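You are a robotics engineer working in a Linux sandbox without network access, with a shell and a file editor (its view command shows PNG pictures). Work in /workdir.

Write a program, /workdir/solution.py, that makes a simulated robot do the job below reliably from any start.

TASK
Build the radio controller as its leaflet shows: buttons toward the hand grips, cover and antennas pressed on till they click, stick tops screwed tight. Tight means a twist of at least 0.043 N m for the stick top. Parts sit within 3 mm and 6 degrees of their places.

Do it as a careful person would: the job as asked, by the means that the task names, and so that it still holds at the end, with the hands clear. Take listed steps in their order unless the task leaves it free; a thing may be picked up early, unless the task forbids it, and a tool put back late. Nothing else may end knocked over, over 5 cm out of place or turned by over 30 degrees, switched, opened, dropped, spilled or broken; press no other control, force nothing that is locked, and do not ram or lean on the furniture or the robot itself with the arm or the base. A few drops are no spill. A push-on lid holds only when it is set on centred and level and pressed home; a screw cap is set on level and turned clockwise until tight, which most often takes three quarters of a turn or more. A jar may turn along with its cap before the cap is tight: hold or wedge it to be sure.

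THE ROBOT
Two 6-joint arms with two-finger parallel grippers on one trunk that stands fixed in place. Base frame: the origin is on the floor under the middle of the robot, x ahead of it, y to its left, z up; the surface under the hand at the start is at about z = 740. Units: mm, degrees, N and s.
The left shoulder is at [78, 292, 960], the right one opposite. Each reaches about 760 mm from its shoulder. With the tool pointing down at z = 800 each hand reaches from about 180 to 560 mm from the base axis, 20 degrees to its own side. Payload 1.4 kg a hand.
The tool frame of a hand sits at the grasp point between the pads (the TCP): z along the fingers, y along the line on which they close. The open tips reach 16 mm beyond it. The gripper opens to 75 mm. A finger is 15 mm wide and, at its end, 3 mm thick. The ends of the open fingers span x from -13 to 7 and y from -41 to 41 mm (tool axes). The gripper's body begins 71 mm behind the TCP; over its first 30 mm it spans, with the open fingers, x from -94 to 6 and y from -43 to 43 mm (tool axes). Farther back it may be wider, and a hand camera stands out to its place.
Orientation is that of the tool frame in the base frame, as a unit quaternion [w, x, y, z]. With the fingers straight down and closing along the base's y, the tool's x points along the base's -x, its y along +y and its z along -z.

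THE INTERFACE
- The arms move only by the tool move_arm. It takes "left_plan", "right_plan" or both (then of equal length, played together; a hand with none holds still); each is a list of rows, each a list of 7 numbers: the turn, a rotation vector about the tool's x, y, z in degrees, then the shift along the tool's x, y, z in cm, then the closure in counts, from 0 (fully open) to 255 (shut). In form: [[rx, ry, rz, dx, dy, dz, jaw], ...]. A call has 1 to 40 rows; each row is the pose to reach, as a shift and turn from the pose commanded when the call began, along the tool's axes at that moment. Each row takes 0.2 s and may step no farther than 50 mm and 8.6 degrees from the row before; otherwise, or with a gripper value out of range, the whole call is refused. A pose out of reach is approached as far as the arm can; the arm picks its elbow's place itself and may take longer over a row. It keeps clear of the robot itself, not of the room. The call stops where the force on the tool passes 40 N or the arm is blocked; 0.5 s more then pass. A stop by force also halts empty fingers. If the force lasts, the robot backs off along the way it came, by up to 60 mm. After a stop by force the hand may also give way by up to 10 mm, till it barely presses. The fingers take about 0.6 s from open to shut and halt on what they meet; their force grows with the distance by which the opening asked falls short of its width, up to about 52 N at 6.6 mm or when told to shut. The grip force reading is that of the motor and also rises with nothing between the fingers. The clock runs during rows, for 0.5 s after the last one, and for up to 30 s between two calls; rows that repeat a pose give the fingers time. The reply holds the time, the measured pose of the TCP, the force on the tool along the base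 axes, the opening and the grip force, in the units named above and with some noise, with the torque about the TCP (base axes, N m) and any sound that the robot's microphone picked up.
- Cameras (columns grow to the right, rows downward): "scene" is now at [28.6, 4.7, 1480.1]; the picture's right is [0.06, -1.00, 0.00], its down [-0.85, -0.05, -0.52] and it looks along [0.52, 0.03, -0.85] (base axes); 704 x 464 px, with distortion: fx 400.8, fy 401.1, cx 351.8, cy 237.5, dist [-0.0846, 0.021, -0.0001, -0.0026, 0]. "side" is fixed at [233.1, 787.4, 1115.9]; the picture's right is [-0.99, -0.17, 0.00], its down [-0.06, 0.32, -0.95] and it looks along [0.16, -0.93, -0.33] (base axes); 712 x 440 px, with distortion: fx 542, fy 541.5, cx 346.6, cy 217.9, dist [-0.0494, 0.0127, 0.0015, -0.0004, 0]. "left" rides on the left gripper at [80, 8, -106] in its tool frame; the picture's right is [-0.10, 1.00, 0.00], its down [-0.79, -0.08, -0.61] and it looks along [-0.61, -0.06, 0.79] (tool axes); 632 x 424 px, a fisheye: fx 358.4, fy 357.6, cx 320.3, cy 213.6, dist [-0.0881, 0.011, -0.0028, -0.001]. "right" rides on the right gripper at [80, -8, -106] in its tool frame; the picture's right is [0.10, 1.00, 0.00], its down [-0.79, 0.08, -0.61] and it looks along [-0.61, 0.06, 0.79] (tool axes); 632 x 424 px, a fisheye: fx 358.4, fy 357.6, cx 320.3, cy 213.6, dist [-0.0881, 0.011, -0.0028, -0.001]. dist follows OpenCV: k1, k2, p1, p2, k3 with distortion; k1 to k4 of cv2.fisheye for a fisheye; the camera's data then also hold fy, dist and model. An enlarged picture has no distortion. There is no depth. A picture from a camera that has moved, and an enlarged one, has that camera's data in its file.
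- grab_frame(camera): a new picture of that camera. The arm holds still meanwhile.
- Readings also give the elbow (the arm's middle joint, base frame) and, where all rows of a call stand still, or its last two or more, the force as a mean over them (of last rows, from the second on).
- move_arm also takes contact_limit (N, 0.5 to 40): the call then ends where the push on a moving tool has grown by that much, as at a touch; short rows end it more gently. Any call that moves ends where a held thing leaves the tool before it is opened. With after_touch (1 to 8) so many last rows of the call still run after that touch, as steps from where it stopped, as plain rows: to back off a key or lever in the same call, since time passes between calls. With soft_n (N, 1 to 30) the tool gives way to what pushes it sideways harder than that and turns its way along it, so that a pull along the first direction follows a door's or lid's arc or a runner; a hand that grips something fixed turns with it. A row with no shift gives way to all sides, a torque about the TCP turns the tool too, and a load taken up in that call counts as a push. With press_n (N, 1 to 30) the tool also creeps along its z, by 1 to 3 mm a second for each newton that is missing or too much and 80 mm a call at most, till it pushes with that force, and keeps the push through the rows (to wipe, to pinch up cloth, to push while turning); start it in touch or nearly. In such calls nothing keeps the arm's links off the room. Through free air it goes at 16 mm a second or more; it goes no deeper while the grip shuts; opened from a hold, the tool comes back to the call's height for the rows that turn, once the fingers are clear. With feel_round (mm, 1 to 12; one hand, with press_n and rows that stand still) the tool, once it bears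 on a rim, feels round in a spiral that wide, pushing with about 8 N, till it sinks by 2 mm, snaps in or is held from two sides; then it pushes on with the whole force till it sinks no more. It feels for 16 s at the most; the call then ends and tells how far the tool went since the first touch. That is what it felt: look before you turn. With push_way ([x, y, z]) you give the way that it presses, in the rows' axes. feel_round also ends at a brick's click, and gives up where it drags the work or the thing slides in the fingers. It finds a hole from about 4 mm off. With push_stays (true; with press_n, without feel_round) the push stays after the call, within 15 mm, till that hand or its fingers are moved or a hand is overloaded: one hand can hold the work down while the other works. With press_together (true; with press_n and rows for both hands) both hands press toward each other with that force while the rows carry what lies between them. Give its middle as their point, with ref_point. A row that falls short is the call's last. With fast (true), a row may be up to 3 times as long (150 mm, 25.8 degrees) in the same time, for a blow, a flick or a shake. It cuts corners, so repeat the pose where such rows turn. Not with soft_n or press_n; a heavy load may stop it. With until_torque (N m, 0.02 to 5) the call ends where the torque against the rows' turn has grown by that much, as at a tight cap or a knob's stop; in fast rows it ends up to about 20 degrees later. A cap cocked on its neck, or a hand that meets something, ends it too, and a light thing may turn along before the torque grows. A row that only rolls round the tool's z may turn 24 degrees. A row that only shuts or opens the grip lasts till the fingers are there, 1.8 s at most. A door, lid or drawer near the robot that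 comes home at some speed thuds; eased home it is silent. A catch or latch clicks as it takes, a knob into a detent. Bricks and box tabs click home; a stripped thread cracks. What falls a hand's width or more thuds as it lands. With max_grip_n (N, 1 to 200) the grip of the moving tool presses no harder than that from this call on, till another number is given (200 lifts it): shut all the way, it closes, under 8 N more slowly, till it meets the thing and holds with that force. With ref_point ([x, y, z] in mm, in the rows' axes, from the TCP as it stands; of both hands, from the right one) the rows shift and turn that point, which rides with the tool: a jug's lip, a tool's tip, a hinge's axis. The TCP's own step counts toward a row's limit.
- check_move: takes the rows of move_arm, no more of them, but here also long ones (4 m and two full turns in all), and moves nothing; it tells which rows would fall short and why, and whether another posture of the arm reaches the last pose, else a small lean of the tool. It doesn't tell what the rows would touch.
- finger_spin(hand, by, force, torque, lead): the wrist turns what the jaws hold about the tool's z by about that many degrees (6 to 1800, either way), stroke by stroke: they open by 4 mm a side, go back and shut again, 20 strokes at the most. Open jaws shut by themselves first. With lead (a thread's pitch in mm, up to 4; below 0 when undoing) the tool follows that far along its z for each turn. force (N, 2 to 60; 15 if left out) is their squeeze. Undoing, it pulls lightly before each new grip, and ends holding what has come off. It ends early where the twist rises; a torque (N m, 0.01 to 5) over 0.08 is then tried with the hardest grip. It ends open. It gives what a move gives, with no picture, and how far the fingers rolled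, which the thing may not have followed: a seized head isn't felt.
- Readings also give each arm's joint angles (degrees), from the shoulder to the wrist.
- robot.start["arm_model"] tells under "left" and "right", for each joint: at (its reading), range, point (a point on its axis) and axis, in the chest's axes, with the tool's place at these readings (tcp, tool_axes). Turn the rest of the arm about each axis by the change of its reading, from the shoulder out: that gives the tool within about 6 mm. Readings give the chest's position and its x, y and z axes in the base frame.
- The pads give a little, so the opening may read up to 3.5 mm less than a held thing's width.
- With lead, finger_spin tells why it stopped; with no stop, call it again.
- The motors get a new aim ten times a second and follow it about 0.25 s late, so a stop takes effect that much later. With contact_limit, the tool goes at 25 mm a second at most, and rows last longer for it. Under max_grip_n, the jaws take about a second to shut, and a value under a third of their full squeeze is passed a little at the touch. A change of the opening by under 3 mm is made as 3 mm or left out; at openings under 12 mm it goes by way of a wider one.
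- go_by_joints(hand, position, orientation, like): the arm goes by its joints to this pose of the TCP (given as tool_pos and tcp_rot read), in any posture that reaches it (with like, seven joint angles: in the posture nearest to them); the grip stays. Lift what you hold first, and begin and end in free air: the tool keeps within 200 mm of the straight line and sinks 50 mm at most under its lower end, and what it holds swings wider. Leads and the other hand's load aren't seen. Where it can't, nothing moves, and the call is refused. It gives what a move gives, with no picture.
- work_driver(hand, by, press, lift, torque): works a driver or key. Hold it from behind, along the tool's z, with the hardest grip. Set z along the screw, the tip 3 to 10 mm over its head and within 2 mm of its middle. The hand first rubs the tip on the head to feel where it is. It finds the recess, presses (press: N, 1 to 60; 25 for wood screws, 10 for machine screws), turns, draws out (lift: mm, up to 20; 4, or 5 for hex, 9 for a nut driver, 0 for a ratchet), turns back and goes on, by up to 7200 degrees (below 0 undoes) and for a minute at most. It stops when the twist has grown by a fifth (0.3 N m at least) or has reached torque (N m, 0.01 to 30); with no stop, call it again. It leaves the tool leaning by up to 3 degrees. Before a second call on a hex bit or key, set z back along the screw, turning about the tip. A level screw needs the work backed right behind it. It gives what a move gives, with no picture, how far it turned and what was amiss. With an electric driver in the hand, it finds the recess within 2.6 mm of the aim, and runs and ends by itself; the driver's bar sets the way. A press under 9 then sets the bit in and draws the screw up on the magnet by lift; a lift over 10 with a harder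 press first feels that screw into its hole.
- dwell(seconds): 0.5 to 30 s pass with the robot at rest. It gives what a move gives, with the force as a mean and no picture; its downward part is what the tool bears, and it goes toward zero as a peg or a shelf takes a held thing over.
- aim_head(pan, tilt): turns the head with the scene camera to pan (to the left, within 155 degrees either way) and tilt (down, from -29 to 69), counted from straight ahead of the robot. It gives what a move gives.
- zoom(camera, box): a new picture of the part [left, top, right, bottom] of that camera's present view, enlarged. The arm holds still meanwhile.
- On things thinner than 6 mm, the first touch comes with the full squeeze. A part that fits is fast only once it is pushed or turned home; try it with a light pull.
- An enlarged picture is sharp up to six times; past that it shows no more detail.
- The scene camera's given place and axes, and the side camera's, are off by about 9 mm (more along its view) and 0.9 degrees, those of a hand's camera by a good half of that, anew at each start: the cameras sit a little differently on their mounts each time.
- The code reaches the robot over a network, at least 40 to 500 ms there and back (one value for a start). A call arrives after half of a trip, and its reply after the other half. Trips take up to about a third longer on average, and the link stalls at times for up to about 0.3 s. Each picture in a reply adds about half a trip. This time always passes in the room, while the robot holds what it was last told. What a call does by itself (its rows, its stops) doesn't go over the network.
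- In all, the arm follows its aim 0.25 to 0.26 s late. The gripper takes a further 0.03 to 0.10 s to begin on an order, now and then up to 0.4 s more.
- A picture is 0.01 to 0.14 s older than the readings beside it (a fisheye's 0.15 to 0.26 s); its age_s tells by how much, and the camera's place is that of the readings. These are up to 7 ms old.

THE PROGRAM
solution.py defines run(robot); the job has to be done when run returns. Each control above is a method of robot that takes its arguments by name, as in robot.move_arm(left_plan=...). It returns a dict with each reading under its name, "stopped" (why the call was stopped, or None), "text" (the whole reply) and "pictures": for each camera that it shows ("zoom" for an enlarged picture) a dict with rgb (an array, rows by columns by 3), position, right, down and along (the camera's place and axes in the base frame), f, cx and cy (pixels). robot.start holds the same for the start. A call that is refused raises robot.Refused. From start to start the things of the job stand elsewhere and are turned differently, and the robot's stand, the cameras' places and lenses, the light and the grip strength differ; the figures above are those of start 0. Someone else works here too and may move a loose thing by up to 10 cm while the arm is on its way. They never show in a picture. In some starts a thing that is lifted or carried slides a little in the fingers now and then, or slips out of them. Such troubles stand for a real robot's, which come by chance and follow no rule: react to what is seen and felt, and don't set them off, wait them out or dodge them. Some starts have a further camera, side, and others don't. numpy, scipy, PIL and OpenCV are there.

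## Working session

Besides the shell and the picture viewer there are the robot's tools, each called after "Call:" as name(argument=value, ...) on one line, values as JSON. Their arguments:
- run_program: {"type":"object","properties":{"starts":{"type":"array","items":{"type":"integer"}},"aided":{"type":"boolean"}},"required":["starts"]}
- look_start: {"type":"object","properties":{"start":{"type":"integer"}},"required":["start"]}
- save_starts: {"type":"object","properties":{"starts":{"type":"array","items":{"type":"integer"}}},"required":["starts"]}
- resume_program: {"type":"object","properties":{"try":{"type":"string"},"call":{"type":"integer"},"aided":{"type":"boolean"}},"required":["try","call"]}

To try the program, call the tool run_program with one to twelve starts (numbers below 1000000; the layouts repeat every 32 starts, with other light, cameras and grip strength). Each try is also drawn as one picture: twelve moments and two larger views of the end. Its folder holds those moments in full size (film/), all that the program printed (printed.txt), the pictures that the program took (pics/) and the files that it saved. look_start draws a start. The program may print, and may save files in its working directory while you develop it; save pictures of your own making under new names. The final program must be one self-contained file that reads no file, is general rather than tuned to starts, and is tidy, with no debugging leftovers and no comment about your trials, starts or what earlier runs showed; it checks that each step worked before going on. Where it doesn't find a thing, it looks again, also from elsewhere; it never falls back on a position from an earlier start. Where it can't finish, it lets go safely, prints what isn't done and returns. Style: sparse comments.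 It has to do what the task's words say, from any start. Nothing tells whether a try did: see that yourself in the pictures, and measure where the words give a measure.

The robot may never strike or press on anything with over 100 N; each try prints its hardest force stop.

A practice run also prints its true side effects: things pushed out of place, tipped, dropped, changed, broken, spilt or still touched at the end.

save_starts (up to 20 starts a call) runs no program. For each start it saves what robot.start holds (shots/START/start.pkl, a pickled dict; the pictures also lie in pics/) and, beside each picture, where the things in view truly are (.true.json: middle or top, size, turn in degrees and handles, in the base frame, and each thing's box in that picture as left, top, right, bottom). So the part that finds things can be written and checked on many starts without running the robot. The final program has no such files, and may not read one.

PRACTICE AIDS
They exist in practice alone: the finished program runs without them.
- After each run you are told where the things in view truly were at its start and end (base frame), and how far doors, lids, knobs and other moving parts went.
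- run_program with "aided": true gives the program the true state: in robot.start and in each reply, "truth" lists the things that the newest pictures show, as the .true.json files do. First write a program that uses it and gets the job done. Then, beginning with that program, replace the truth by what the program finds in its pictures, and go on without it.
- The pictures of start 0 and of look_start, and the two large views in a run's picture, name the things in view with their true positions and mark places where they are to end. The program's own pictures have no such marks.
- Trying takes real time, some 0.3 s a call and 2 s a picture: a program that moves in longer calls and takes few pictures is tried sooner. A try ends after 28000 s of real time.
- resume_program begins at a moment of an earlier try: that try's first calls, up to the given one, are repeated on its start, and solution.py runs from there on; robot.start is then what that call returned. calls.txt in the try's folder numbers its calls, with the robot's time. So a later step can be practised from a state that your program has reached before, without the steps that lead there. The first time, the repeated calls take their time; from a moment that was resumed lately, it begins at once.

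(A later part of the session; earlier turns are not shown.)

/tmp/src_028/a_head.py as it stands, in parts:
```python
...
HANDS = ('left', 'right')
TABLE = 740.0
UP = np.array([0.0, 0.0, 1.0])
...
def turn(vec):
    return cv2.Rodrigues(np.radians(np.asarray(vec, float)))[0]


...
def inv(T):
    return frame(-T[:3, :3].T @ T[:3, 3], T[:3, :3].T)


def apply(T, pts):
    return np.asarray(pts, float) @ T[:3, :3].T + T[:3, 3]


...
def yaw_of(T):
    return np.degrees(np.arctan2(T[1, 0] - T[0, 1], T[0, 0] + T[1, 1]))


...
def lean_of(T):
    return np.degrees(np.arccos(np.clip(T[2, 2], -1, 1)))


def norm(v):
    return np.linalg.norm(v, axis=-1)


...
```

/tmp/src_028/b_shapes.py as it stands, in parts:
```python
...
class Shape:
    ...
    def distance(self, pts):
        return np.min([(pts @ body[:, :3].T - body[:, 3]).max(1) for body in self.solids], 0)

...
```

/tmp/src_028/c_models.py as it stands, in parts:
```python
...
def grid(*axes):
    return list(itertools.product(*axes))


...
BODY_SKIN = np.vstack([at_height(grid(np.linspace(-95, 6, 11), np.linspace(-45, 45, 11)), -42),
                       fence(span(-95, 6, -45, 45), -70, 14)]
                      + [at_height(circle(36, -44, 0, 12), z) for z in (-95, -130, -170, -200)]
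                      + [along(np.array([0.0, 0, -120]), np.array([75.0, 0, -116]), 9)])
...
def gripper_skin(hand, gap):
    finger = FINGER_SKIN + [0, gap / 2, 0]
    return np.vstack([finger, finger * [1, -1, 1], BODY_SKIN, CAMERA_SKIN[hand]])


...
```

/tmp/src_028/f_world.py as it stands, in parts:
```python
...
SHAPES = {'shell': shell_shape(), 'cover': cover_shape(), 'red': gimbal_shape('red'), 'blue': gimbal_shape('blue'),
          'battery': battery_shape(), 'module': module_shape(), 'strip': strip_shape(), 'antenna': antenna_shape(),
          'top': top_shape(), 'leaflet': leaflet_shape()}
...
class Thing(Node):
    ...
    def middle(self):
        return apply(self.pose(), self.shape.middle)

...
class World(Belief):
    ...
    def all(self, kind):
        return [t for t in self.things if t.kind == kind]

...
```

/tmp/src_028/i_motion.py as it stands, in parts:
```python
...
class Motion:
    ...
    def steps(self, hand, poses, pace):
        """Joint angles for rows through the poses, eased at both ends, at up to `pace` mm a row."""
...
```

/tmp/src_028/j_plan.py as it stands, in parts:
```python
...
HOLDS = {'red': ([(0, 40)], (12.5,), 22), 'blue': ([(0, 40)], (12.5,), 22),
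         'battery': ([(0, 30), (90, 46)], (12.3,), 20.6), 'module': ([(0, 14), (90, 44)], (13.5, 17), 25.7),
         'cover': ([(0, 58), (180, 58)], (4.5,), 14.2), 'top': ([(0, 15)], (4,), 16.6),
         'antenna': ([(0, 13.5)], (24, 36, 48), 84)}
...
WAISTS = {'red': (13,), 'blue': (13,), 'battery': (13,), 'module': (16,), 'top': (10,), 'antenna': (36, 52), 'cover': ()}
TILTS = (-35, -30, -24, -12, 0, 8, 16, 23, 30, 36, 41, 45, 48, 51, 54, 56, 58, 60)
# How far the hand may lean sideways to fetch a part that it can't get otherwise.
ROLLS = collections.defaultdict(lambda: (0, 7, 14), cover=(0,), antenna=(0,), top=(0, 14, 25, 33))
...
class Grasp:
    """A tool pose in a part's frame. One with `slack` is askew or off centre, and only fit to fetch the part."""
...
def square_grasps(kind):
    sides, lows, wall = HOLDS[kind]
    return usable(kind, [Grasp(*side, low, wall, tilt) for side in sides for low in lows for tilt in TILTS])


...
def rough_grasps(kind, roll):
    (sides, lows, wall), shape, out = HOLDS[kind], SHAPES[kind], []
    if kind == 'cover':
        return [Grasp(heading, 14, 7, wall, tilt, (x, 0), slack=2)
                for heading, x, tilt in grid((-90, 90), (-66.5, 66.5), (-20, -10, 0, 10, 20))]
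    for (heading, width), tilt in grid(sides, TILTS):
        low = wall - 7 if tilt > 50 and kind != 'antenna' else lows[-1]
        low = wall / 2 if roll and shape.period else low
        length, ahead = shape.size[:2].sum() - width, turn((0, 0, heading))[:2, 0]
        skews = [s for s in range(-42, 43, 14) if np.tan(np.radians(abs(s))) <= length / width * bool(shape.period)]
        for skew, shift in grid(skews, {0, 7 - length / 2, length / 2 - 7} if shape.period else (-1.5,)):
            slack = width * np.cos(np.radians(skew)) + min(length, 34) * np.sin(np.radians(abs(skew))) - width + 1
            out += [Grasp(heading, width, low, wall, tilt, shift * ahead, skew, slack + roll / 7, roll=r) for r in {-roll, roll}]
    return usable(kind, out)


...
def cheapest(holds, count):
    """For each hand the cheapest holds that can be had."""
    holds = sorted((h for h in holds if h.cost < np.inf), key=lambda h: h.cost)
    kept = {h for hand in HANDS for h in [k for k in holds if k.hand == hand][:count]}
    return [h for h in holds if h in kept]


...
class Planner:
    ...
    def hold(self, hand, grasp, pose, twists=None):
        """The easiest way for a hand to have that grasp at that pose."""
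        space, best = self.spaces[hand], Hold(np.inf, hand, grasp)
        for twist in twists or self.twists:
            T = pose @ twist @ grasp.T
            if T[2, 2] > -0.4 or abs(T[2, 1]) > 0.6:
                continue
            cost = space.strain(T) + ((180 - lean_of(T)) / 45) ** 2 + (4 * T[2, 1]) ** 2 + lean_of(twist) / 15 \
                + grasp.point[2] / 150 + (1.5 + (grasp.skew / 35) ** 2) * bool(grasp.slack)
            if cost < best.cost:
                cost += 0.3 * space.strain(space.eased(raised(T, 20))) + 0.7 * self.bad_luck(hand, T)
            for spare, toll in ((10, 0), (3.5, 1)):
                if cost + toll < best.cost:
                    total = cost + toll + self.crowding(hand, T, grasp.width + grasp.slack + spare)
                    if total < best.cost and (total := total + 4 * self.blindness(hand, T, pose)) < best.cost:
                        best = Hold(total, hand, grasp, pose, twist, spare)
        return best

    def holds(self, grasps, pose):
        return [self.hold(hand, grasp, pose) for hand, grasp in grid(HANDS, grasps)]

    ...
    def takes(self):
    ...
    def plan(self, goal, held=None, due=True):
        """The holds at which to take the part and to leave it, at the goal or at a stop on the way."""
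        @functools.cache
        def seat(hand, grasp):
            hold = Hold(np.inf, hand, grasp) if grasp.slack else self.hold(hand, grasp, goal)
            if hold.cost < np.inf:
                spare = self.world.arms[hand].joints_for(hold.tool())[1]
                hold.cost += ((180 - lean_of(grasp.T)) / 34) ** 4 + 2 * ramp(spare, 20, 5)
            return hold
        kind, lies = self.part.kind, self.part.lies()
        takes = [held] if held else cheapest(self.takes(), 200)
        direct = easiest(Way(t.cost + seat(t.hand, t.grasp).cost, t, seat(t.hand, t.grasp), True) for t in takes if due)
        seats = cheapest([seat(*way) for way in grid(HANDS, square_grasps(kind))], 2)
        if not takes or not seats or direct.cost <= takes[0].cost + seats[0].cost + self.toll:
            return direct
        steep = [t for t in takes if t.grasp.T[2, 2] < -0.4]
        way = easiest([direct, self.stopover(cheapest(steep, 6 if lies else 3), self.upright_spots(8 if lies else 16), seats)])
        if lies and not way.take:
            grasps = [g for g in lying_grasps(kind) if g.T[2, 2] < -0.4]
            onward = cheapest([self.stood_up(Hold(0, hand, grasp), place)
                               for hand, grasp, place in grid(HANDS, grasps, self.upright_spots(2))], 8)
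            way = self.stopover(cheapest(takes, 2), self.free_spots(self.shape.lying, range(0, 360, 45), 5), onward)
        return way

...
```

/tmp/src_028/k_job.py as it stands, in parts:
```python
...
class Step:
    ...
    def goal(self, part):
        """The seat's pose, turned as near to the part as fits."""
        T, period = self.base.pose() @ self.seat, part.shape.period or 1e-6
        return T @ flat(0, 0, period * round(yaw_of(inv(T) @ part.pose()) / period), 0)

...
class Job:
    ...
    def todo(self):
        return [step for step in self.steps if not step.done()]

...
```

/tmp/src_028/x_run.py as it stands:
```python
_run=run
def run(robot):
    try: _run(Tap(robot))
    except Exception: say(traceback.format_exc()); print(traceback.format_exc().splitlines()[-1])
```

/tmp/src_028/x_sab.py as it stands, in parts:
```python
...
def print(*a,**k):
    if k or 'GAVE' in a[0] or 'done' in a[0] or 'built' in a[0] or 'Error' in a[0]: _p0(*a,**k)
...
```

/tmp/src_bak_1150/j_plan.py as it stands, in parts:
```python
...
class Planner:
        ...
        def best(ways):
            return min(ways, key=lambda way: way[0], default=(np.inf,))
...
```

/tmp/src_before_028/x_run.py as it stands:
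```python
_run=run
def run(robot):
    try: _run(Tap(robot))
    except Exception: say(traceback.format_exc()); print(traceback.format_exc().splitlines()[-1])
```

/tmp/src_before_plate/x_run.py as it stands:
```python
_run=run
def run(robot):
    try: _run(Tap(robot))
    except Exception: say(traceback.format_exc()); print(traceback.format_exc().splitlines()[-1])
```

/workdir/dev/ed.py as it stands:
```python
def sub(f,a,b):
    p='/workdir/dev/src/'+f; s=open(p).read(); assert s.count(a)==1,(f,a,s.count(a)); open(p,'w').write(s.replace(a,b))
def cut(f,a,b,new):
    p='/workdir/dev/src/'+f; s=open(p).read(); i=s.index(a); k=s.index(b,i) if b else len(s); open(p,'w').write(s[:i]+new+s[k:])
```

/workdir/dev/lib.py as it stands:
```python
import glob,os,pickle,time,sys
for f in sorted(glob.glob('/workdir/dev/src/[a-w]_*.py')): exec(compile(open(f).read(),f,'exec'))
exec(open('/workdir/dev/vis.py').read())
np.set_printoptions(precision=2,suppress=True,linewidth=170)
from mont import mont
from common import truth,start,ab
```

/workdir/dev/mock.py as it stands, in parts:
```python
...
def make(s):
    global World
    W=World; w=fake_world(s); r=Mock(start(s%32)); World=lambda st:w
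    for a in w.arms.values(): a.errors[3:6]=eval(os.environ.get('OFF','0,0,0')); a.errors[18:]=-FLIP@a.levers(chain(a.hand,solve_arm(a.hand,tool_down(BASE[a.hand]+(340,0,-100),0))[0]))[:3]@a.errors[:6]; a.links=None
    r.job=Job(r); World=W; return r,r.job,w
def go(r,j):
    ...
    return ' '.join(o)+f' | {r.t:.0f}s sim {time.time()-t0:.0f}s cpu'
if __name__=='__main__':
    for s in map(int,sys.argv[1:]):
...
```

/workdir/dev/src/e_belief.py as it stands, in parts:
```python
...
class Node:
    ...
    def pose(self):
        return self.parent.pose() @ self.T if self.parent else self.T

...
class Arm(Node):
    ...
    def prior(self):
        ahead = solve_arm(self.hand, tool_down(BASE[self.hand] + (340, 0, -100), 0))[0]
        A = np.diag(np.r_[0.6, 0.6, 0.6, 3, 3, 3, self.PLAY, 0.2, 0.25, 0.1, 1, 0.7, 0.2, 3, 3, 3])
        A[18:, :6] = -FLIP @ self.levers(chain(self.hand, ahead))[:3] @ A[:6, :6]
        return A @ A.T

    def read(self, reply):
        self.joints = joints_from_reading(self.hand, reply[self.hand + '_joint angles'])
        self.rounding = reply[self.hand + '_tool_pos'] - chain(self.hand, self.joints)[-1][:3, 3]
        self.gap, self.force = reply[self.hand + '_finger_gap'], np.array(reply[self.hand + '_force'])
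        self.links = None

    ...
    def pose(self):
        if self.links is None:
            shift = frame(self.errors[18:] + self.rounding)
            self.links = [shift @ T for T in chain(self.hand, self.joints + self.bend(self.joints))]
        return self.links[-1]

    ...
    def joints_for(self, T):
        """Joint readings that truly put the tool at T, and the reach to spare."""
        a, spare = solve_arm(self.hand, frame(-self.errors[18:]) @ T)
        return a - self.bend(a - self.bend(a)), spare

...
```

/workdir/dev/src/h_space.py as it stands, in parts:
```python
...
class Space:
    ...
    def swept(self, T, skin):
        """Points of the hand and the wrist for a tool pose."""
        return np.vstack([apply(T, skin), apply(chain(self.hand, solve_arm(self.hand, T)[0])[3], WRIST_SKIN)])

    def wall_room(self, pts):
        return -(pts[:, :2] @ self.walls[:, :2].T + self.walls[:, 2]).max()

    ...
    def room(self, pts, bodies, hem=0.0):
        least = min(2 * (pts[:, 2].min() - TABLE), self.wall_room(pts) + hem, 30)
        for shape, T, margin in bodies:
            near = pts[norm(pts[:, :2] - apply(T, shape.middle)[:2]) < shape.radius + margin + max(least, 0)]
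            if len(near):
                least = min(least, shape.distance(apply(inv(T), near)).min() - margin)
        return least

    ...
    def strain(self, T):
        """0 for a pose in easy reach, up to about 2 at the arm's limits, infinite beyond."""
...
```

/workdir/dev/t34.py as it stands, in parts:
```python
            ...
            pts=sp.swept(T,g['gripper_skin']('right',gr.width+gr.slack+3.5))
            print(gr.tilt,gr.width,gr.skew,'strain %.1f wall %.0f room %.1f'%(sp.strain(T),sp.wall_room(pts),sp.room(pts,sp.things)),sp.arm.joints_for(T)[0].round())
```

```bash
cd /workdir/dev; cat > t68.py <<'E'
src=open('mock.py').read().split("if __name__")[0]; exec(src)
s,kind=int(sys.argv[1]),sys.argv[2]
for off in sys.argv[3:]:
    os.environ['OFF']=off; r,j,w=make(s); part=w.all(kind)[0]
    gone=[t for t in w.things if t.kind in [x.kind for x in j.steps[:[x.kind for x in j.steps].index(kind)]]]
    P=Planner(w,part,gone); print(off,[(t.kind,*t.pose()[:2,3].round(0).tolist(),round(yaw_of(t.pose()))) for t in w.things if norm(t.middle()-part.middle())<200])
    n=0
    for roll in (0,7,14,20,25):
      for hand,g in grid(HANDS,rough_grasps(kind,roll)+square_grasps(kind)*(roll==0)):
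        for tw in P.twists:
            T=part.pose()@tw@g.T; sp=P.spaces[hand]
            if T[2,2]>-0.4 or abs(T[2,1])>0.6 or sp.strain(T)==np.inf: continue
            gap=g.width+g.slack+3.5; pts=sp.swept(T,gripper_skin(hand,gap)); pts=np.vstack([pts,pts[::2]+45*UP])
            rooms={k:round(sh.distance(apply(inv(Q),pts)).min()-m) for sh,Q,m in sp.things+sp.tall for k in [next((k for k in SHAPES if SHAPES[k] is sh),'arm')] if sh.distance(apply(inv(Q),pts)).min()-m<3}
            n+=1
            if n<25: print('  ',hand,'w',g.width,'tilt',g.tilt,'skew',g.skew,'roll',g.roll,g.point.round(0),sp.arm.joints_for(T)[0].round(0),'strain %.1f'%sp.strain(T),'wall %.0f'%sp.wall_room(pts),rooms)
    print(n)
E
OMP_NUM_THREADS=1 WALL=740 python t68.py 28 battery 0,0,0 5,0,-5
```

```text
0,0,0 [('battery', 182.0, -448.0, -112), ('strip', 259.0, -351.0, -81), ('antenna', 255.0, -325.0, -81), ('antenna', 263.0, -378.0, -81), ('top', 204.0, -401.0, -84)]
   right w 30 tilt -35 skew -42 roll 0 [16.  0. 17.] [-18.  36.  42. -51. -24.  38.] strain 0.4 wall 4 {'strip': -5, 'antenna': -4, 'top': -3}
   right w 30 tilt -30 skew -42 roll 0 [16.  0. 18.] [-19.  32.  45. -55. -21.  41.] strain 0.3 wall 3 {'antenna': -6, 'top': 0}
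   right w 30 tilt -24 skew -42 roll 0 [16.  0. 18.] [-21.  27.  48. -58. -17.  44.] strain 0.2 wall -0 {'antenna': -6, 'top': 2}
   right w 46 tilt -35 skew 0 roll 0 [ 0.  0. 17.] [-39.  45.  25. -35. -10.  14.] strain 0.9 wall -102 {}
   right w 46 tilt -35 skew 0 roll 0 [ 0.  8. 17.] [-39.  46.  22. -34. -10.  14.] strain 0.1 wall -104 {}
   right w 46 tilt -35 skew 14 roll 0 [ 0.  0. 17.] [-34.  43.  28. -39. -15.  22.] strain 0.0 wall -67 {'top': 3}
   right w 46 tilt -35 skew 14 roll 0 [-0. -8. 17.] [-34.  42.  31. -40. -15.  22.] strain 0.6 wall -65 {'strip': 0, 'top': 0}
   right w 46 tilt -35 skew 14 roll 0 [ 0.  8. 17.] [-34.  44.  26. -38. -14.  21.] strain 0.0 wall -70 {}
   right w 46 tilt -35 skew 28 roll 0 [ 0.  0. 17.] [-29.  40.  33. -44. -19.  30.] strain 0.0 wall -31 {'strip': -5, 'antenna': -4, 'top': -3}
   right w 46 tilt -35 skew 28 roll 0 [-0. -8. 17.] [-29.  39.  35. -45. -19.  30.] strain 0.5 wall -29 {'strip': -5, 'antenna': -4, 'top': -3}
   right w 46 tilt -35 skew 28 roll 0 [ 0.  8. 17.] [-29.  41.  31. -42. -19.  29.] strain 0.0 wall -34 {'strip': -5, 'antenna': -2, 'top': 1}
   right w 46 tilt -30 skew 0 roll 0 [ 0.  0. 18.] [-40.  40.  28. -40.  -9.  16.] strain 0.7 wall -101 {}
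   right w 46 tilt -30 skew 0 roll 0 [ 0.  8. 18.] [-39.  41.  26. -39.  -9.  15.] strain 0.0 wall -103 {}
   right w 46 tilt -30 skew 14 roll 0 [ 0.  0. 18.] [-35.  38.  32. -43. -13.  23.] strain 0.0 wall -68 {}
   right w 46 tilt -30 skew 14 roll 0 [-0. -8. 18.] [-35.  37.  34. -44. -13.  24.] strain 0.5 wall -66 {'top': 2}
   right w 46 tilt -30 skew 14 roll 0 [ 0.  8. 18.] [-34.  39.  30. -42. -13.  23.] strain 0.0 wall -71 {}
   right w 46 tilt -30 skew 28 roll 0 [ 0.  0. 18.] [-30.  36.  37. -48. -17.  32.] strain 0.0 wall -34 {'antenna': -5, 'top': 0}
   right w 46 tilt -30 skew 28 roll 0 [-0. -8. 18.] [-30.  35.  39. -49. -17.  32.] strain 0.3 wall -31 {'antenna': -4, 'top': 0}
   right w 46 tilt -30 skew 28 roll 0 [ 0.  8. 18.] [-29.  37.  34. -46. -17.  32.] strain 0.0 wall -37 {'antenna': -1, 'top': 2}
   right w 46 tilt -24 skew 0 roll 0 [ 0.  0. 18.] [-40.  35.  33. -45.  -7.  17.] strain 0.6 wall -99 {}
   right w 46 tilt -24 skew 0 roll 0 [ 0.  8. 18.] [-40.  36.  31. -44.  -7.  16.] strain 0.0 wall -101 {}
   right w 46 tilt -24 skew 14 roll 0 [ 0.  0. 18.] [-36.  33.  36. -48. -11.  25.] strain 0.0 wall -69 {}
   right w 46 tilt -24 skew 14 roll 0 [-0. -8. 18.] [-36.  32.  38. -49. -11.  26.] strain 0.3 wall -66 {'top': 3}
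   right w 46 tilt -24 skew 14 roll 0 [ 0.  8. 18.] [-35.  34.  34. -47. -11.  25.] strain 0.0 wall -71 {}
187
5,0,-5 [('battery', 182.0, -448.0, -112), ('strip', 259.0, -351.0, -81), ('antenna', 255.0, -325.0, -81), ('antenna', 263.0, -378.0, -81), ('top', 204.0, -401.0, -84)]
   right w 46 tilt -35 skew 0 roll 0 [ 0.  8. 17.] [-41.  42.  28. -42. -11.  21.] strain 0.4 wall -104 {}
   right w 46 tilt -35 skew 14 roll 0 [ 0.  0. 17.] [-36.  40.  34. -47. -15.  28.] strain 0.2 wall -67 {'top': 3}
   right w 46 tilt -35 skew 14 roll 0 [-0. -8. 17.] [-36.  39.  36. -48. -16.  29.] strain 0.8 wall -65 {'strip': 0, 'top': 0}
   right w 46 tilt -35 skew 14 roll 0 [ 0.  8. 17.] [-35.  41.  32. -45. -15.  28.] strain 0.0 wall -70 {}
   right w 46 tilt -35 skew 28 roll 0 [ 0.  0. 17.] [-30.  37.  39. -52. -20.  36.] strain 0.2 wall -31 {'strip': -5, 'antenna': -4, 'top': -3}
   right w 46 tilt -35 skew 28 roll 0 [ 0.  8. 17.] [-30.  38.  37. -50. -20.  36.] strain 0.0 wall -34 {'strip': -5, 'antenna': -2, 'top': 1}
   right w 46 tilt -30 skew 0 roll 0 [ 0.  8. 18.] [-41.  38.  32. -46. -10.  22.] strain 0.4 wall -103 {}
   right w 46 tilt -30 skew 14 roll 0 [ 0.  0. 18.] [-36.  35.  37. -51. -14.  30.] strain 0.5 wall -68 {}
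   right w 46 tilt -30 skew 14 roll 0 [-0. -8. 18.] [-37.  34.  39. -52. -14.  31.] strain 0.8 wall -66 {'top': 2}
   right w 46 tilt -30 skew 14 roll 0 [ 0.  8. 18.] [-36.  36.  35. -49. -14.  30.] strain 0.3 wall -71 {}
   right w 46 tilt -30 skew 28 roll 0 [ 0.  0. 18.] [-31.  33.  42. -55. -18.  38.] strain 0.3 wall -34 {'antenna': -5, 'top': 0}
   right w 46 tilt -30 skew 28 roll 0 [ 0.  8. 18.] [-31.  34.  40. -54. -18.  38.] strain 0.1 wall -37 {'antenna': -1, 'top': 2}
   right w 46 tilt -24 skew 14 roll 0 [ 0.  0. 18.] [-38.  30.  41. -55. -12.  32.] strain 0.9 wall -69 {}
   right w 46 tilt -24 skew 14 roll 0 [-0. -8. 18.] [-38.  29.  43. -56. -12.  33.] strain 0.9 wall -66 {'top': 3}
   right w 46 tilt -24 skew 14 roll 0 [ 0.  8. 18.] [-37.  31.  39. -54. -11.  32.] strain 0.8 wall -71 {}
   right w 46 tilt -24 skew 28 roll 0 [ 0.  0. 18.] [-33.  28.  46. -59. -15.  41.] strain 0.6 wall -37 {'antenna': -4, 'top': 2}
   right w 46 tilt -24 skew 28 roll 0 [ 0.  8. 18.] [-32.  29.  44. -58. -15.  41.] strain 0.5 wall -40 {'antenna': -2, 'top': 3}
   right w 46 tilt -35 skew 0 roll -7 [ 0.  8. 16.] [-38.  42.  29. -44. -15.  15.] strain 0.4 wall -88 {}
   right w 46 tilt -35 skew 14 roll -7 [ 0.  0. 16.] [-33.  39.  36. -50. -19.  22.] strain 0.3 wall -50 {'strip': 1, 'top': 1}
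   right w 46 tilt -35 skew 14 roll 7 [ 0.  0. 16.] [-38.  41.  31. -44. -12.  34.] strain 0.9 wall -84 {}
   right w 46 tilt -35 skew 14 roll -7 [ 0.  8. 16.] [-33.  40.  34. -48. -19.  22.] strain 0.1 wall -53 {'top': 3}
   right w 46 tilt -35 skew 14 roll 7 [ 0.  8. 16.] [-38.  42.  29. -43. -12.  34.] strain 0.5 wall -87 {}
   right w 46 tilt -35 skew 28 roll -7 [ 0.  0. 16.] [-28.  36.  42. -56. -24.  31.] strain 0.2 wall -19 {'strip': -5, 'antenna': -3, 'top': -4}
   right w 46 tilt -35 skew 28 roll 7 [ 0.  0. 16.] [-33.  39.  36. -48. -16.  41.] strain 0.4 wall -48 {'strip': -1, 'antenna': -5, 'top': -1}
54
```

View /workdir/shots/28/pics/000_scene.png

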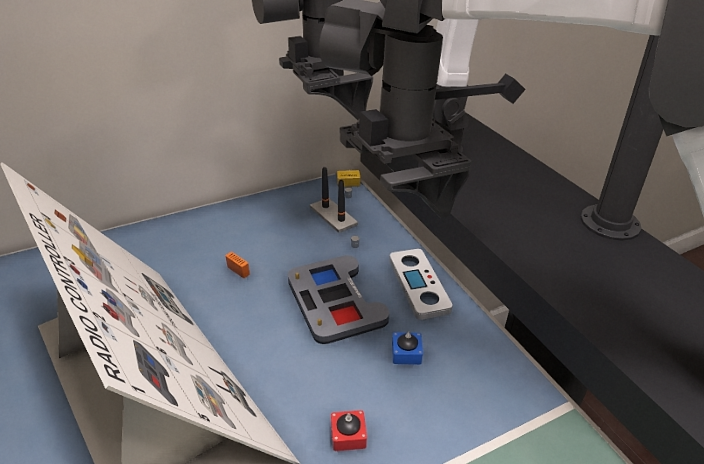

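```bash
cd /workdir/dev; cat > mc.py <<'E'
# mc.py SEEDS: layout = seed % 32 with arm errors drawn from the prior
src=open('mock.py').read().split("if __name__")[0]; exec(src)
def make_mc(seed):
    rng=np.random.default_rng(seed); os.environ['WALL']=str(rng.uniform(738,752)); r,j,w=make(seed%32)
    for a in w.arms.values(): a.errors=rng.multivariate_normal(np.zeros(21),a.prior(),method='cholesky'); a.links=None
    return r,j,w
if __name__=='__main__':
    for seed in map(int,sys.argv[1:]):
        r,j,w=make_mc(seed); print(seed,f'L{seed%32}',go(r,j),flush=True)
E
(OMP_NUM_THREADS=1 python mc.py $(seq 0 79) > /tmp/mc_a.txt 2>&1 &) ; OMP_NUM_THREADS=1 python mc.py $(seq 80 159) > /tmp/mc_b.txt 2>&1; while pgrep -f "mc.py 0" >/dev/null; do sleep 5; [ $(wc -l < /tmp/mc_a.txt) -ge 80 ] && break; done
```

```text
Still running in the background as job /tmp/bash_jobs.1000/0d9c260cb8a0 (pid 13425).
```

```bash
sleep 570; cat /tmp/mc_a.txt /tmp/mc_b.txt | wc -l
```

```text
135
```

```bash
cat /tmp/mc_a.txt /tmp/mc_b.txt | wc -l; cat /tmp/mc_a.txt /tmp/mc_b.txt | grep '\[\|STUCK\|Error' | cut -c1-380
```

```text
160
34 L2 red:l-24~> red:l8 [the left arm has no clear way] red:l23 blu:l-24 bat:r23 mod:l30 cov:l0 top:l0 top:r-12 ant:l0 ant:l23 | 806s sim 23s cpu
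59 L27 red:l0 blu:l30 bat:r16> bat:l-12 mod:l0> mod:l30 cov:l30 top:r36 top:r23 ant:r58> ant:l23 [there is no way to get hold of the antenna by the blue stick] STUCK too many tries at the antenna by the blue stick | 948s sim 25s cpu
60 L28 red:l8 blu:r0 [there is no way to get hold of the battery] STUCK too many tries at the battery | 89s sim 17s cpu
66 L2 red:l-24~> red:l8 [the left arm has no clear way] red:l23 blu:l-24 bat:r23 mod:l30 cov:l0 top:l0 top:r-12 ant:l-12 ant:l30 | 815s sim 19s cpu
98 L2 red:l-24~> red:l8 [the left arm has no clear way] red:l23 blu:l-24 bat:r16 mod:l30 cov:l0 top:l0 top:r-12 ant:l0 ant:l-12 | 815s sim 20s cpu
```

```bash
cd /workdir/dev; cat > t69.py <<'E'
exec(open('mc.py').read().split("if __name__=='")[0])
def cands(kind):
    (sides,lows,wall),shape,out=HOLDS[kind],SHAPES[kind],[]
    for (heading,width),tilt,roll,skew in grid(sides,(-53,-47,-41,-35,-30,-24,-18,-12),(-21,-14,-7,0,7,14),range(-56,57,7)):
        length,ahead=shape.size[:2].sum()-width,turn((0,0,heading))[:2,0]
        if np.tan(np.radians(abs(skew)))>length/width: continue
        for shift in (0,7-length/2,length/2-7):
            slack=width*np.cos(np.radians(skew))+min(length,34)*np.sin(np.radians(abs(skew)))-width+1
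            out.append(Grasp(heading,width,wall/2 if roll else lows[-1],wall,tilt,shift*ahead,skew,slack+abs(roll)/7,roll=roll))
    return out
G=cands('battery'); print(len(G))
for seed in (60,'5,0,-5','6.1,-7.7,1.3','3.2,5.3,-7.7'):
    if isinstance(seed,int): r,j,w=make_mc(seed)
    else: os.environ.update(OFF=seed,WALL='742'); r,j,w=make(28)
    part=w.all('battery')[0]; P=Planner(w,part,w.all('antenna')+w.all('top')); H=sorted([P.hold('right',g,part.pose()) for g in G],key=lambda h:h.cost)
    print(seed,w.arms['right'].errors[:6],w.arms['right'].errors[18:],sum(h.cost<np.inf for h in H))
    for h in H[:7]:
        g=h.grasp
        if h.cost<np.inf: print('   %.1f'%h.cost,g.width,'tilt',g.tilt,'skew',g.skew,'roll',g.roll,g.point.round(0))
E
OMP_NUM_THREADS=1 python t69.py
```

```text
3744
60 [ 0.   -0.67 -0.75  3.93  4.29  4.63] [  9.55 -14.75  -8.01] 14
   5.6 30 tilt -24 skew -49 roll -7 [16.  0. 17.]
   5.8 30 tilt -18 skew -49 roll -7 [16.  0. 17.]
   5.8 30 tilt -24 skew -49 roll 0 [16.  0. 18.]
   6.1 30 tilt -24 skew -56 roll -7 [16.  0. 17.]
   6.1 30 tilt -30 skew -49 roll 0 [16.  0. 18.]
   6.4 30 tilt -18 skew -56 roll -7 [16.  0. 17.]
   6.8 30 tilt -24 skew -56 roll 0 [16.  0. 18.]
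5,0,-5 [ 0.  0.  0.  5.  0. -5.] [20.97 -3.84 -3.84] 7
   6.1 30 tilt -24 skew -49 roll -7 [16.  0. 17.]
   6.1 30 tilt -24 skew -49 roll 0 [16.  0. 18.]
   6.3 30 tilt -30 skew -49 roll 0 [16.  0. 18.]
   7.0 30 tilt -24 skew -56 roll -7 [16.  0. 17.]
   7.1 30 tilt -30 skew -56 roll 0 [16.  0. 18.]
   7.3 30 tilt -24 skew -56 roll 0 [16.  0. 18.]
   8.5 30 tilt -30 skew -49 roll 7 [16.  0. 17.]
6.1,-7.7,1.3 [ 0.   0.   0.   6.1 -7.7  1.3] [25.58 23.35 -4.68] 0
3.2,5.3,-7.7 [ 0.   0.   0.   3.2  5.3 -7.7] [ 13.42 -21.3   -2.46] 9
   6.5 30 tilt -24 skew -49 roll 0 [16.  0. 18.]
   6.5 30 tilt -24 skew -56 roll -7 [16.  0. 17.]
   6.7 30 tilt -30 skew -49 roll 0 [16.  0. 18.]
   6.7 30 tilt -18 skew -56 roll -7 [16.  0. 17.]
   6.8 30 tilt -18 skew -56 roll -14 [16.  0. 17.]
   7.2 30 tilt -24 skew -56 roll 0 [16.  0. 18.]
   7.5 30 tilt -30 skew -56 roll 0 [16.  0. 18.]
```

```bash
cd /workdir/dev; cat > e13.py <<'E'
from ed import *
sub('j_plan.py','54, 56, 58, 60)','54, 56, 58, 60, 63, 66)')
sub('j_plan.py','''# How far the hand may lean sideways''','''SKEWS = (-49, -42, -28, -14, 0, 14, 28, 42, 49)
# How far the hand may lean sideways''')
sub('j_plan.py','for s in range(-42, 43, 14) if','for s in SKEWS if')
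sub('j_plan.py','(1.5 + (grasp.skew / 35) ** 2) * bool(grasp.slack)','(1.5 + (grasp.skew / 35) ** 2 + 2 * (abs(grasp.skew) > 45)) * bool(grasp.slack)')
E
python e13.py; (OMP_NUM_THREADS=1 python mc.py 59 27 91 123 29 12 26 > /tmp/mc_a.txt 2>&1 &); OMP_NUM_THREADS=1 python mc.py 60 28 92 124 156 188; sleep 20; cat /tmp/mc_a.txt
```

```text
60 L28 red:l8 blu:r0 ant:r8> bat:r-24~> bat:r0 mod:r0 cov:l48> cov:l23 top:r0 top:r-24 ant:r0 ant:r0 | 844s sim 46s cpu
28 L28 red:l8 blu:r0 ant:r0> bat:r-30~> bat:r0 mod:r0 cov:l-20~> cov:r8 top:r0 top:r51~R-25> top:r0 ant:r0 ant:r0 | 886s sim 61s cpu
92 L28 red:l8 blu:r0 ant:r0> bat:r-24~> bat:r0 mod:r0 cov:l-20~> cov:l16 top:r0 top:r-12 ant:r0 ant:r0 | 848s sim 45s cpu
124 L28 red:l8 blu:r0 ant:r0> bat:r-24~> bat:r0 mod:r0 cov:r-30> cov:r-12 top:r0 top:r-24 ant:r0 ant:r0 | 837s sim 42s cpu
156 L28 red:l8 blu:r0 ant:r8> bat:r-24~> bat:r0 mod:r0 cov:l-20~> cov:r8 top:r0 top:r-24 ant:r0 ant:r0 | 847s sim 46s cpu
188 L28 red:l0 blu:r0 ant:r8> bat:r-24~> bat:r0 mod:r0 cov:r0 top:r0 top:r-12 ant:l0 ant:r0 | 816s sim 43s cpu
59 L27 red:l0 blu:l30 bat:r16> bat:l-12 mod:l0> mod:l30 cov:l30 top:r36 top:r23 ant:r58> ant:l23 [there is no way to get hold of the antenna by the blue stick] STUCK too many tries at the antenna by the blue stick | 948s sim 32s cpu
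27 L27 red:l0 blu:l23 bat:r23 mod:r-24 cov:l23 top:r30 top:r-12 ant:r45 ant:r58> ant:r23 | 876s sim 22s cpu
91 L27 red:l0 blu:l23 bat:r23 mod:l30 cov:l23 top:r30 top:r-12 ant:r51> ant:l23 ant:r63> ant:r23 | 939s sim 25s cpu
123 L27 red:l0 blu:l23 bat:r30 mod:l23 cov:l16 top:r30 top:r-12 ant:r51> ant:l-12 ant:r63> ant:r30 | 935s sim 28s cpu
29 L29 red:l0 blu:l23 bat:r23 mod:r23> mod:l0 cov:r-24 top:r51> top:l0 top:r30 ant:l54> ant:l0 ant:r60> ant:l23 | 977s sim 38s cpu
12 L12 red:l0 blu:l16 ant:l45> bat:l56> bat:l0 mod:r-24> mod:l0 cov:r30> cov:l8 top:l0 top:l-12 ant:l0 ant:r51> ant:l-12 | 997s sim 44s cpu
26 L26 red:l-24 ant:l30> ant:r36> blu:l48> blu:l0 bat:r30 mod:l16 cov:l0~> cov:l0 top:l-12 top:r51> top:l0 ant:l0 ant:l0 | 925s sim 64s cpu
```

```bash
cd /workdir/dev; cat > t70.py <<'E'
exec(open('mc.py').read().split("if __name__=='")[0])
r,j,w=make_mc(59); print(go(r,j)); step=j.todo()[0]; part=step.part; P=Planner(w,part)
print(part.pose()[:3,3],{h:(a.errors[:6],a.errors[18:]) for h,a in w.arms.items()},os.environ['WALL'])
print('takes',[(h.hand,h.grasp.tilt,round(h.cost,1)) for h in cheapest(P.takes(),5)])
print('seats',[(h.hand,h.grasp.tilt,round(h.cost,1)) for h in cheapest(P.holds(square_grasps('antenna'),step.goal(part)),5)])
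for hand,g in grid(HANDS,square_grasps('antenna')):
    for tw in P.twists:
        T=part.pose()@tw@g.T; sp=P.spaces[hand]
        if T[2,2]>-0.4 or abs(T[2,1])>0.6 or sp.strain(T)==np.inf or g.point[2]<50: continue
        pts=sp.swept(T,gripper_skin(hand,17)); print(hand,g.tilt,g.point[2].round(),sp.arm.joints_for(T)[0].round(0),'%.1f'%sp.strain(T),'wall %.0f'%sp.wall_room(pts),'wall hand %.0f'%sp.wall_room(apply(T,gripper_skin(hand,17))),'z %.0f'%(pts[:,2].min()-TABLE),'room %.0f'%sp.room(pts,sp.things+sp.tall,99))
E
OMP_NUM_THREADS=1 python t70.py | cut -c1-300
```

```text
red:l0 blu:l30 bat:r16> bat:l-12 mod:l0> mod:l30 cov:l30 top:r36 top:r23 ant:r58> ant:l23 [there is no way to get hold of the antenna by the blue stick] STUCK too many tries at the antenna by the blue stick | 948s sim 31s cpu
[744. -91. 748.] {'left': (array([ 0.96,  1.15, -0.01, -2.84, -1.78, -0.27]), array([-12.83,  -4.03,  13.28])), 'right': (array([ 0.33, -0.26, -0.32, -4.16,  3.42,  0.85]), array([-20.73, -13.53,  -1.3 ]))} 746.2284602213291
takes []
seats [('right', 30, np.float64(0.7)), ('right', 30, np.float64(0.8)), ('right', 36, np.float64(0.9)), ('left', 36, np.float64(0.9)), ('right', 36, np.float64(0.9)), ('left', 36, np.float64(0.9)), ('right', 36, np.float64(1.0)), ('left', 36, np.float64(1.0)), ('left', 41, np.float64(1.0)), ('left', 
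```

```bash
cd /workdir/dev; cat > t71.py <<'E'
exec(open('mc.py').read().split("if __name__=='")[0])
r,j,w=make_mc(59); part=max(w.all('antenna'),key=lambda t:t.middle()[0]); P=Planner(w,part,[t for t in w.things if t.kind not in('shell','strip')])
print([(g.tilt,round(g.point[2])) for g in square_grasps('antenna') if g.tilt>50])
for low,tilt in grid((24,36,48,60),(58,60,63,66,70,75)):
    g=Grasp(0,13.5,low,84,tilt); best=[]
    for tw in P.twists:
        T=part.pose()@tw@g.T; sp=P.spaces['right']; a,spare=sp.arm.joints_for(T)
        pts=sp.swept(T,gripper_skin('right',17)); best.append((round(spare),a.round(0).tolist(),'wall %.0f'%sp.wall_room(pts),'z %.0f'%(pts[:,2].min()-TABLE),'body %.0f'%SHAPES['antenna'].distance(apply(g.T,BODY_SKIN)).min()))
    print(low,tilt,max(best))
E
OMP_NUM_THREADS=1 python t71.py | cut -c1-300; grep -n "def antenna_shape" -A12 src/c_models.py
```

```text
[(51, 32), (54, 32), (56, 32), (58, 32), (60, 32), (63, 32), (66, 32), (51, 44), (54, 44), (56, 44), (58, 44), (60, 44), (63, 44), (66, 44), (51, 56), (54, 56), (56, 56), (58, 56), (60, 56), (63, 56), (66, 56)]
24 58 (-17, [17.0, 91.0, -76.0, -69.0, -3.0, -1.0], 'wall 50', 'z 18', 'body 16')
24 60 (-12, [17.0, 91.0, -76.0, -72.0, -3.0, -1.0], 'wall 51', 'z 12', 'body 15')
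24 63 (-4, [17.0, 93.0, -76.0, -76.0, -3.0, -1.0], 'wall 54', 'z 4', 'body 18')
24 66 (2, [17.0, 89.0, -66.0, -85.0, -3.0, -1.0], 'wall 56', 'z -5', 'body 20')
24 70 (9, [17.0, 85.0, -54.0, -97.0, -3.0, -1.0], 'wall 59', 'z -17', 'body 19')
24 75 (16, [17.0, 84.0, -47.0, -108.0, -3.0, -1.0], 'wall 63', 'z -31', 'body 21')
36 58 (-17, [17.0, 89.0, -76.0, -68.0, -3.0, -1.0], 'wall 50', 'z 30', 'body 19')
36 60 (-11, [17.0, 90.0, -76.0, -71.0, -3.0, -1.0], 'wall 51', 'z 24', 'body 21')
36 63 (-4, [17.0, 91.0, -76.0, -75.0, -3.0, -1.0], 'wall 54', 'z 16', 'body 23')
36 66 (3, [17.0, 87.0, -64.0, -85.0, -3.0, -1.0], 'wall 56', 'z 7', 'body 23')
36 70 (10, [17.0, 83.0, -53.0, -97.0, -3.0, -1.0], 'wall 59', 'z -5', 'body 23')
36 75 (18, [17.0, 82.0, -46.0, -108.0, -3.0, -1.0], 'wall 63', 'z -19', 'body 22')
48 58 (-17, [17.0, 88.0, -76.0, -67.0, -3.0, -1.0], 'wall 50', 'z 42', 'body 25')
48 60 (-11, [17.0, 89.0, -76.0, -69.0, -3.0, -1.0], 'wall 51', 'z 36', 'body 26')
48 63 (-4, [17.0, 90.0, -76.0, -74.0, -3.0, -1.0], 'wall 54', 'z 28', 'body 27')
48 66 (3, [17.0, 85.0, -64.0, -84.0, -3.0, -1.0], 'wall 56', 'z 19', 'body 27')
48 70 (11, [17.0, 81.0, -52.0, -96.0, -3.0, -1.0], 'wall 59', 'z 7', 'body 28')
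48 75 (19, [17.0, 80.0, -45.0, -107.0, -3.0, -1.0], 'wall 63', 'z -7', 'body 25')
60 58 (-17, [17.0, 87.0, -76.0, -65.0, -3.0, -1.0], 'wall 50', 'z 54', 'body 30')
60 60 (-12, [17.0, 87.0, -76.0, -68.0, -3.0, -1.0], 'wall 51', 'z 48', 'body 31')
60 63 (-4, [17.0, 89.0, -76.0, -72.0, -3.0, -1.0], 'wall 54', 'z 40', 'body 32')
60 66 (3, [17.0, 84.0, -63.0, -83.0, -3.0, -1.0], 'wall 56', 'z 31', 'body 30')
60 70 (11, [17.0, 80.0, -52.0, -95.0, -3.0, -1.0], 'wall 59', 'z 19', 'body 31')
60 75 (20, [17.0, 78.0, -44.0, -106.0, -3.0, -1.0], 'wall 63', 'z 5', 'body 31')
107:def antenna_shape():
108-    s = Shape((14, 14, 84), 0, 1.5)
109-    lathe(s, [(6.9, 0, 0, 1), (6.9, 11.7, 0, 1), (6.45, 12, 0, 0), (6.45, 39, 0, 1), (4.45, 81.9, 0, 1), (3, 84, 0, 1)])
110-    s.loft([(circle(6.6), 16.1, 1, 1), (circle(6.6), 19.3, 1, 1)])
111-    for z in (6, 28, 45, 65):
112-        s.paint('black', circle(7.6 - max(z - 30, 0) * 0.05, n=6), z, wall=True)
113-    s.paint('orange', circle(7, n=8), 17.7, wall=True)
114-    return s
115-
116-
117-def strip_shape():
118-    s = block_shape((100, 44, 17), 7.8, 1.2, 'any', 180, foot=0.4)
119-    s.paint('any', grid((-44, -12, 0, 12, 44), (-16, 0, 16)), 7.8)
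```

```bash
cd /workdir/dev; cat > e14.py <<'E'
from ed import *
sub('j_plan.py','60, 63, 66)','60, 63, 66, 70)')
sub('j_plan.py','if T[2, 2] > -0.4 or abs(T[2, 1]) > 0.6:','if 180 - lean_of(T) > max(66.4, grasp.tilt + 3) or abs(T[2, 1]) > 0.6:')
sub('j_plan.py','steep = [t for t in takes if t.grasp.T[2, 2] < -0.4]','steep = [t for t in takes if t.grasp.T[2, 2] < -0.4 or not lies]')
E
python e14.py; (OMP_NUM_THREADS=1 python mc.py $(seq 27 32 400) > /tmp/mc_a.txt 2>&1 &); OMP_NUM_THREADS=1 timeout 560 python mc.py $(seq 220 32 500) | cut -c1-200;  cat /tmp/mc_a.txt | cut -c1-200
```

```text
220 L28 red:l0 blu:r0 ant:r0> bat:r-24~> bat:r0 mod:r0 cov:r-20~> cov:r8 top:r0 top:r-24 ant:l0 ant:r0 | 853s sim 45s cpu
252 L28 red:l8 blu:r0 ant:r0> bat:r-24~> bat:r0 mod:r0 cov:l-20~> cov:l16 top:r0 top:r-24 ant:r0 ant:r0 | 848s sim 47s cpu
284 L28 red:l0 blu:r0 ant:r0> bat:r-24~> bat:r0 mod:r0 cov:l-20~> cov:l16 top:r0 top:r-24 ant:l0 ant:r0 | 862s sim 45s cpu
316 L28 red:l0 blu:r0 ant:r0> bat:r-24~> bat:r0 mod:r0 cov:r-20~> cov:r8 top:r0 top:r-24 ant:l0 ant:r0 | 844s sim 43s cpu
348 L28 red:l8 blu:r0 ant:r8> top:r-24> bat:r-24~R-7> bat:l16 mod:r0 cov:r-20~> cov:r8 top:l0 top:r0 ant:r0 ant:r0 | 919s sim 77s cpu
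380 L28 red:l8 blu:r0 ant:r8> bat:r-24~> bat:r0 mod:r0 cov:l-20~> cov:r8 top:r0 top:r-24 ant:r0 ant:r0 | 846s sim 44s cpu
412 L28 red:l8 blu:r0 ant:r0> bat:r-24~> bat:r0 mod:r0 cov:l54> cov:r8 top:r0 top:r-24 ant:r0 ant:r0 | 848s sim 44s cpu
444 L28 red:l8 blu:r0 ant:r0> bat:r-24~> bat:r0 mod:r0 cov:l-20~> cov:r8 top:r0 top:r-24 ant:r0 ant:r0 | 850s sim 43s cpu
476 L28 red:l8 blu:r0 ant:r8> bat:r-24~> bat:r0 mod:r0 cov:r-20~> cov:r8 top:r0 top:r-24 ant:r0 ant:r0 | 835s sim 43s cpu
27 L27 red:l0 blu:l23 bat:r23 mod:r-24 cov:l23 top:r30 top:r-12 ant:r45 ant:r58> ant:r23 | 876s sim 24s cpu
59 L27 red:l0 blu:l30 bat:r16> bat:l-12 mod:l0> mod:l30 cov:l30 top:r36 top:r23 ant:r58> ant:l23 ant:r70 | 987s sim 33s cpu
91 L27 red:l0 blu:l23 bat:r23 mod:l30 cov:l23 top:r30 top:r-12 ant:r51> ant:l23 ant:r63> ant:r23 | 939s sim 28s cpu
123 L27 red:l0 blu:l23 bat:r30 mod:l23 cov:l16 top:r30 top:r-12 ant:r51> ant:l-12 ant:r63> ant:r30 | 935s sim 29s cpu
155 L27 red:l-12 blu:l30 bat:r23 mod:l30 cov:l23 top:r30 top:r0 ant:r41 ant:r54> ant:r-12 | 874s sim 25s cpu
187 L27 red:l0 blu:l30 bat:r23 mod:r-24 cov:r23 top:r30 top:r0 ant:r45 ant:r56> ant:r23 | 875s sim 22s cpu
219 L27 red:l0 blu:l30 bat:r30 mod:l30 cov:l23 top:r36 top:r-12 ant:r54> ant:l23 ant:r66> ant:r30 | 948s sim 29s cpu
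251 L27 red:l-12 blu:l23 bat:r30 mod:l30 cov:l23 top:r36 top:r23 ant:r54> ant:l23 ant:r66> ant:r30 | 954s sim 30s cpu
283 L27 red:l0 blu:l23 bat:r30 mod:l30 cov:l23 top:r36 top:r-12 ant:r54> ant:l23 ant:r66> ant:r30 | 946s sim 30s cpu
315 L27 red:l8 blu:l23 bat:r30 mod:l23 cov:l16 top:r36 top:r23 ant:r56> ant:l-12 ant:r66> ant:l30 | 932s sim 26s cpu
347 L27 red:l16 blu:l30 bat:r30 mod:l30 cov:l23 top:r36 top:r23 ant:r58> ant:l23 ant:r66> ant:r30 | 952s sim 26s cpu
379 L27 red:l-12 blu:l30 bat:r30 mod:l30 cov:l30 top:r30 top:r-12 ant:r51> ant:l23 ant:r63> ant:r30 | 963s sim 25s cpu
```

```bash
cd /workdir/dev; ./mk.sh; python unused.py; ./mk.sh src/x_log.py src/x_run.py
```

```text
2284 ../solution.py
unused ['_']
long [(1401, 126), (1637, 129), (1780, 127)]
False False
2339 ../solution.py
```

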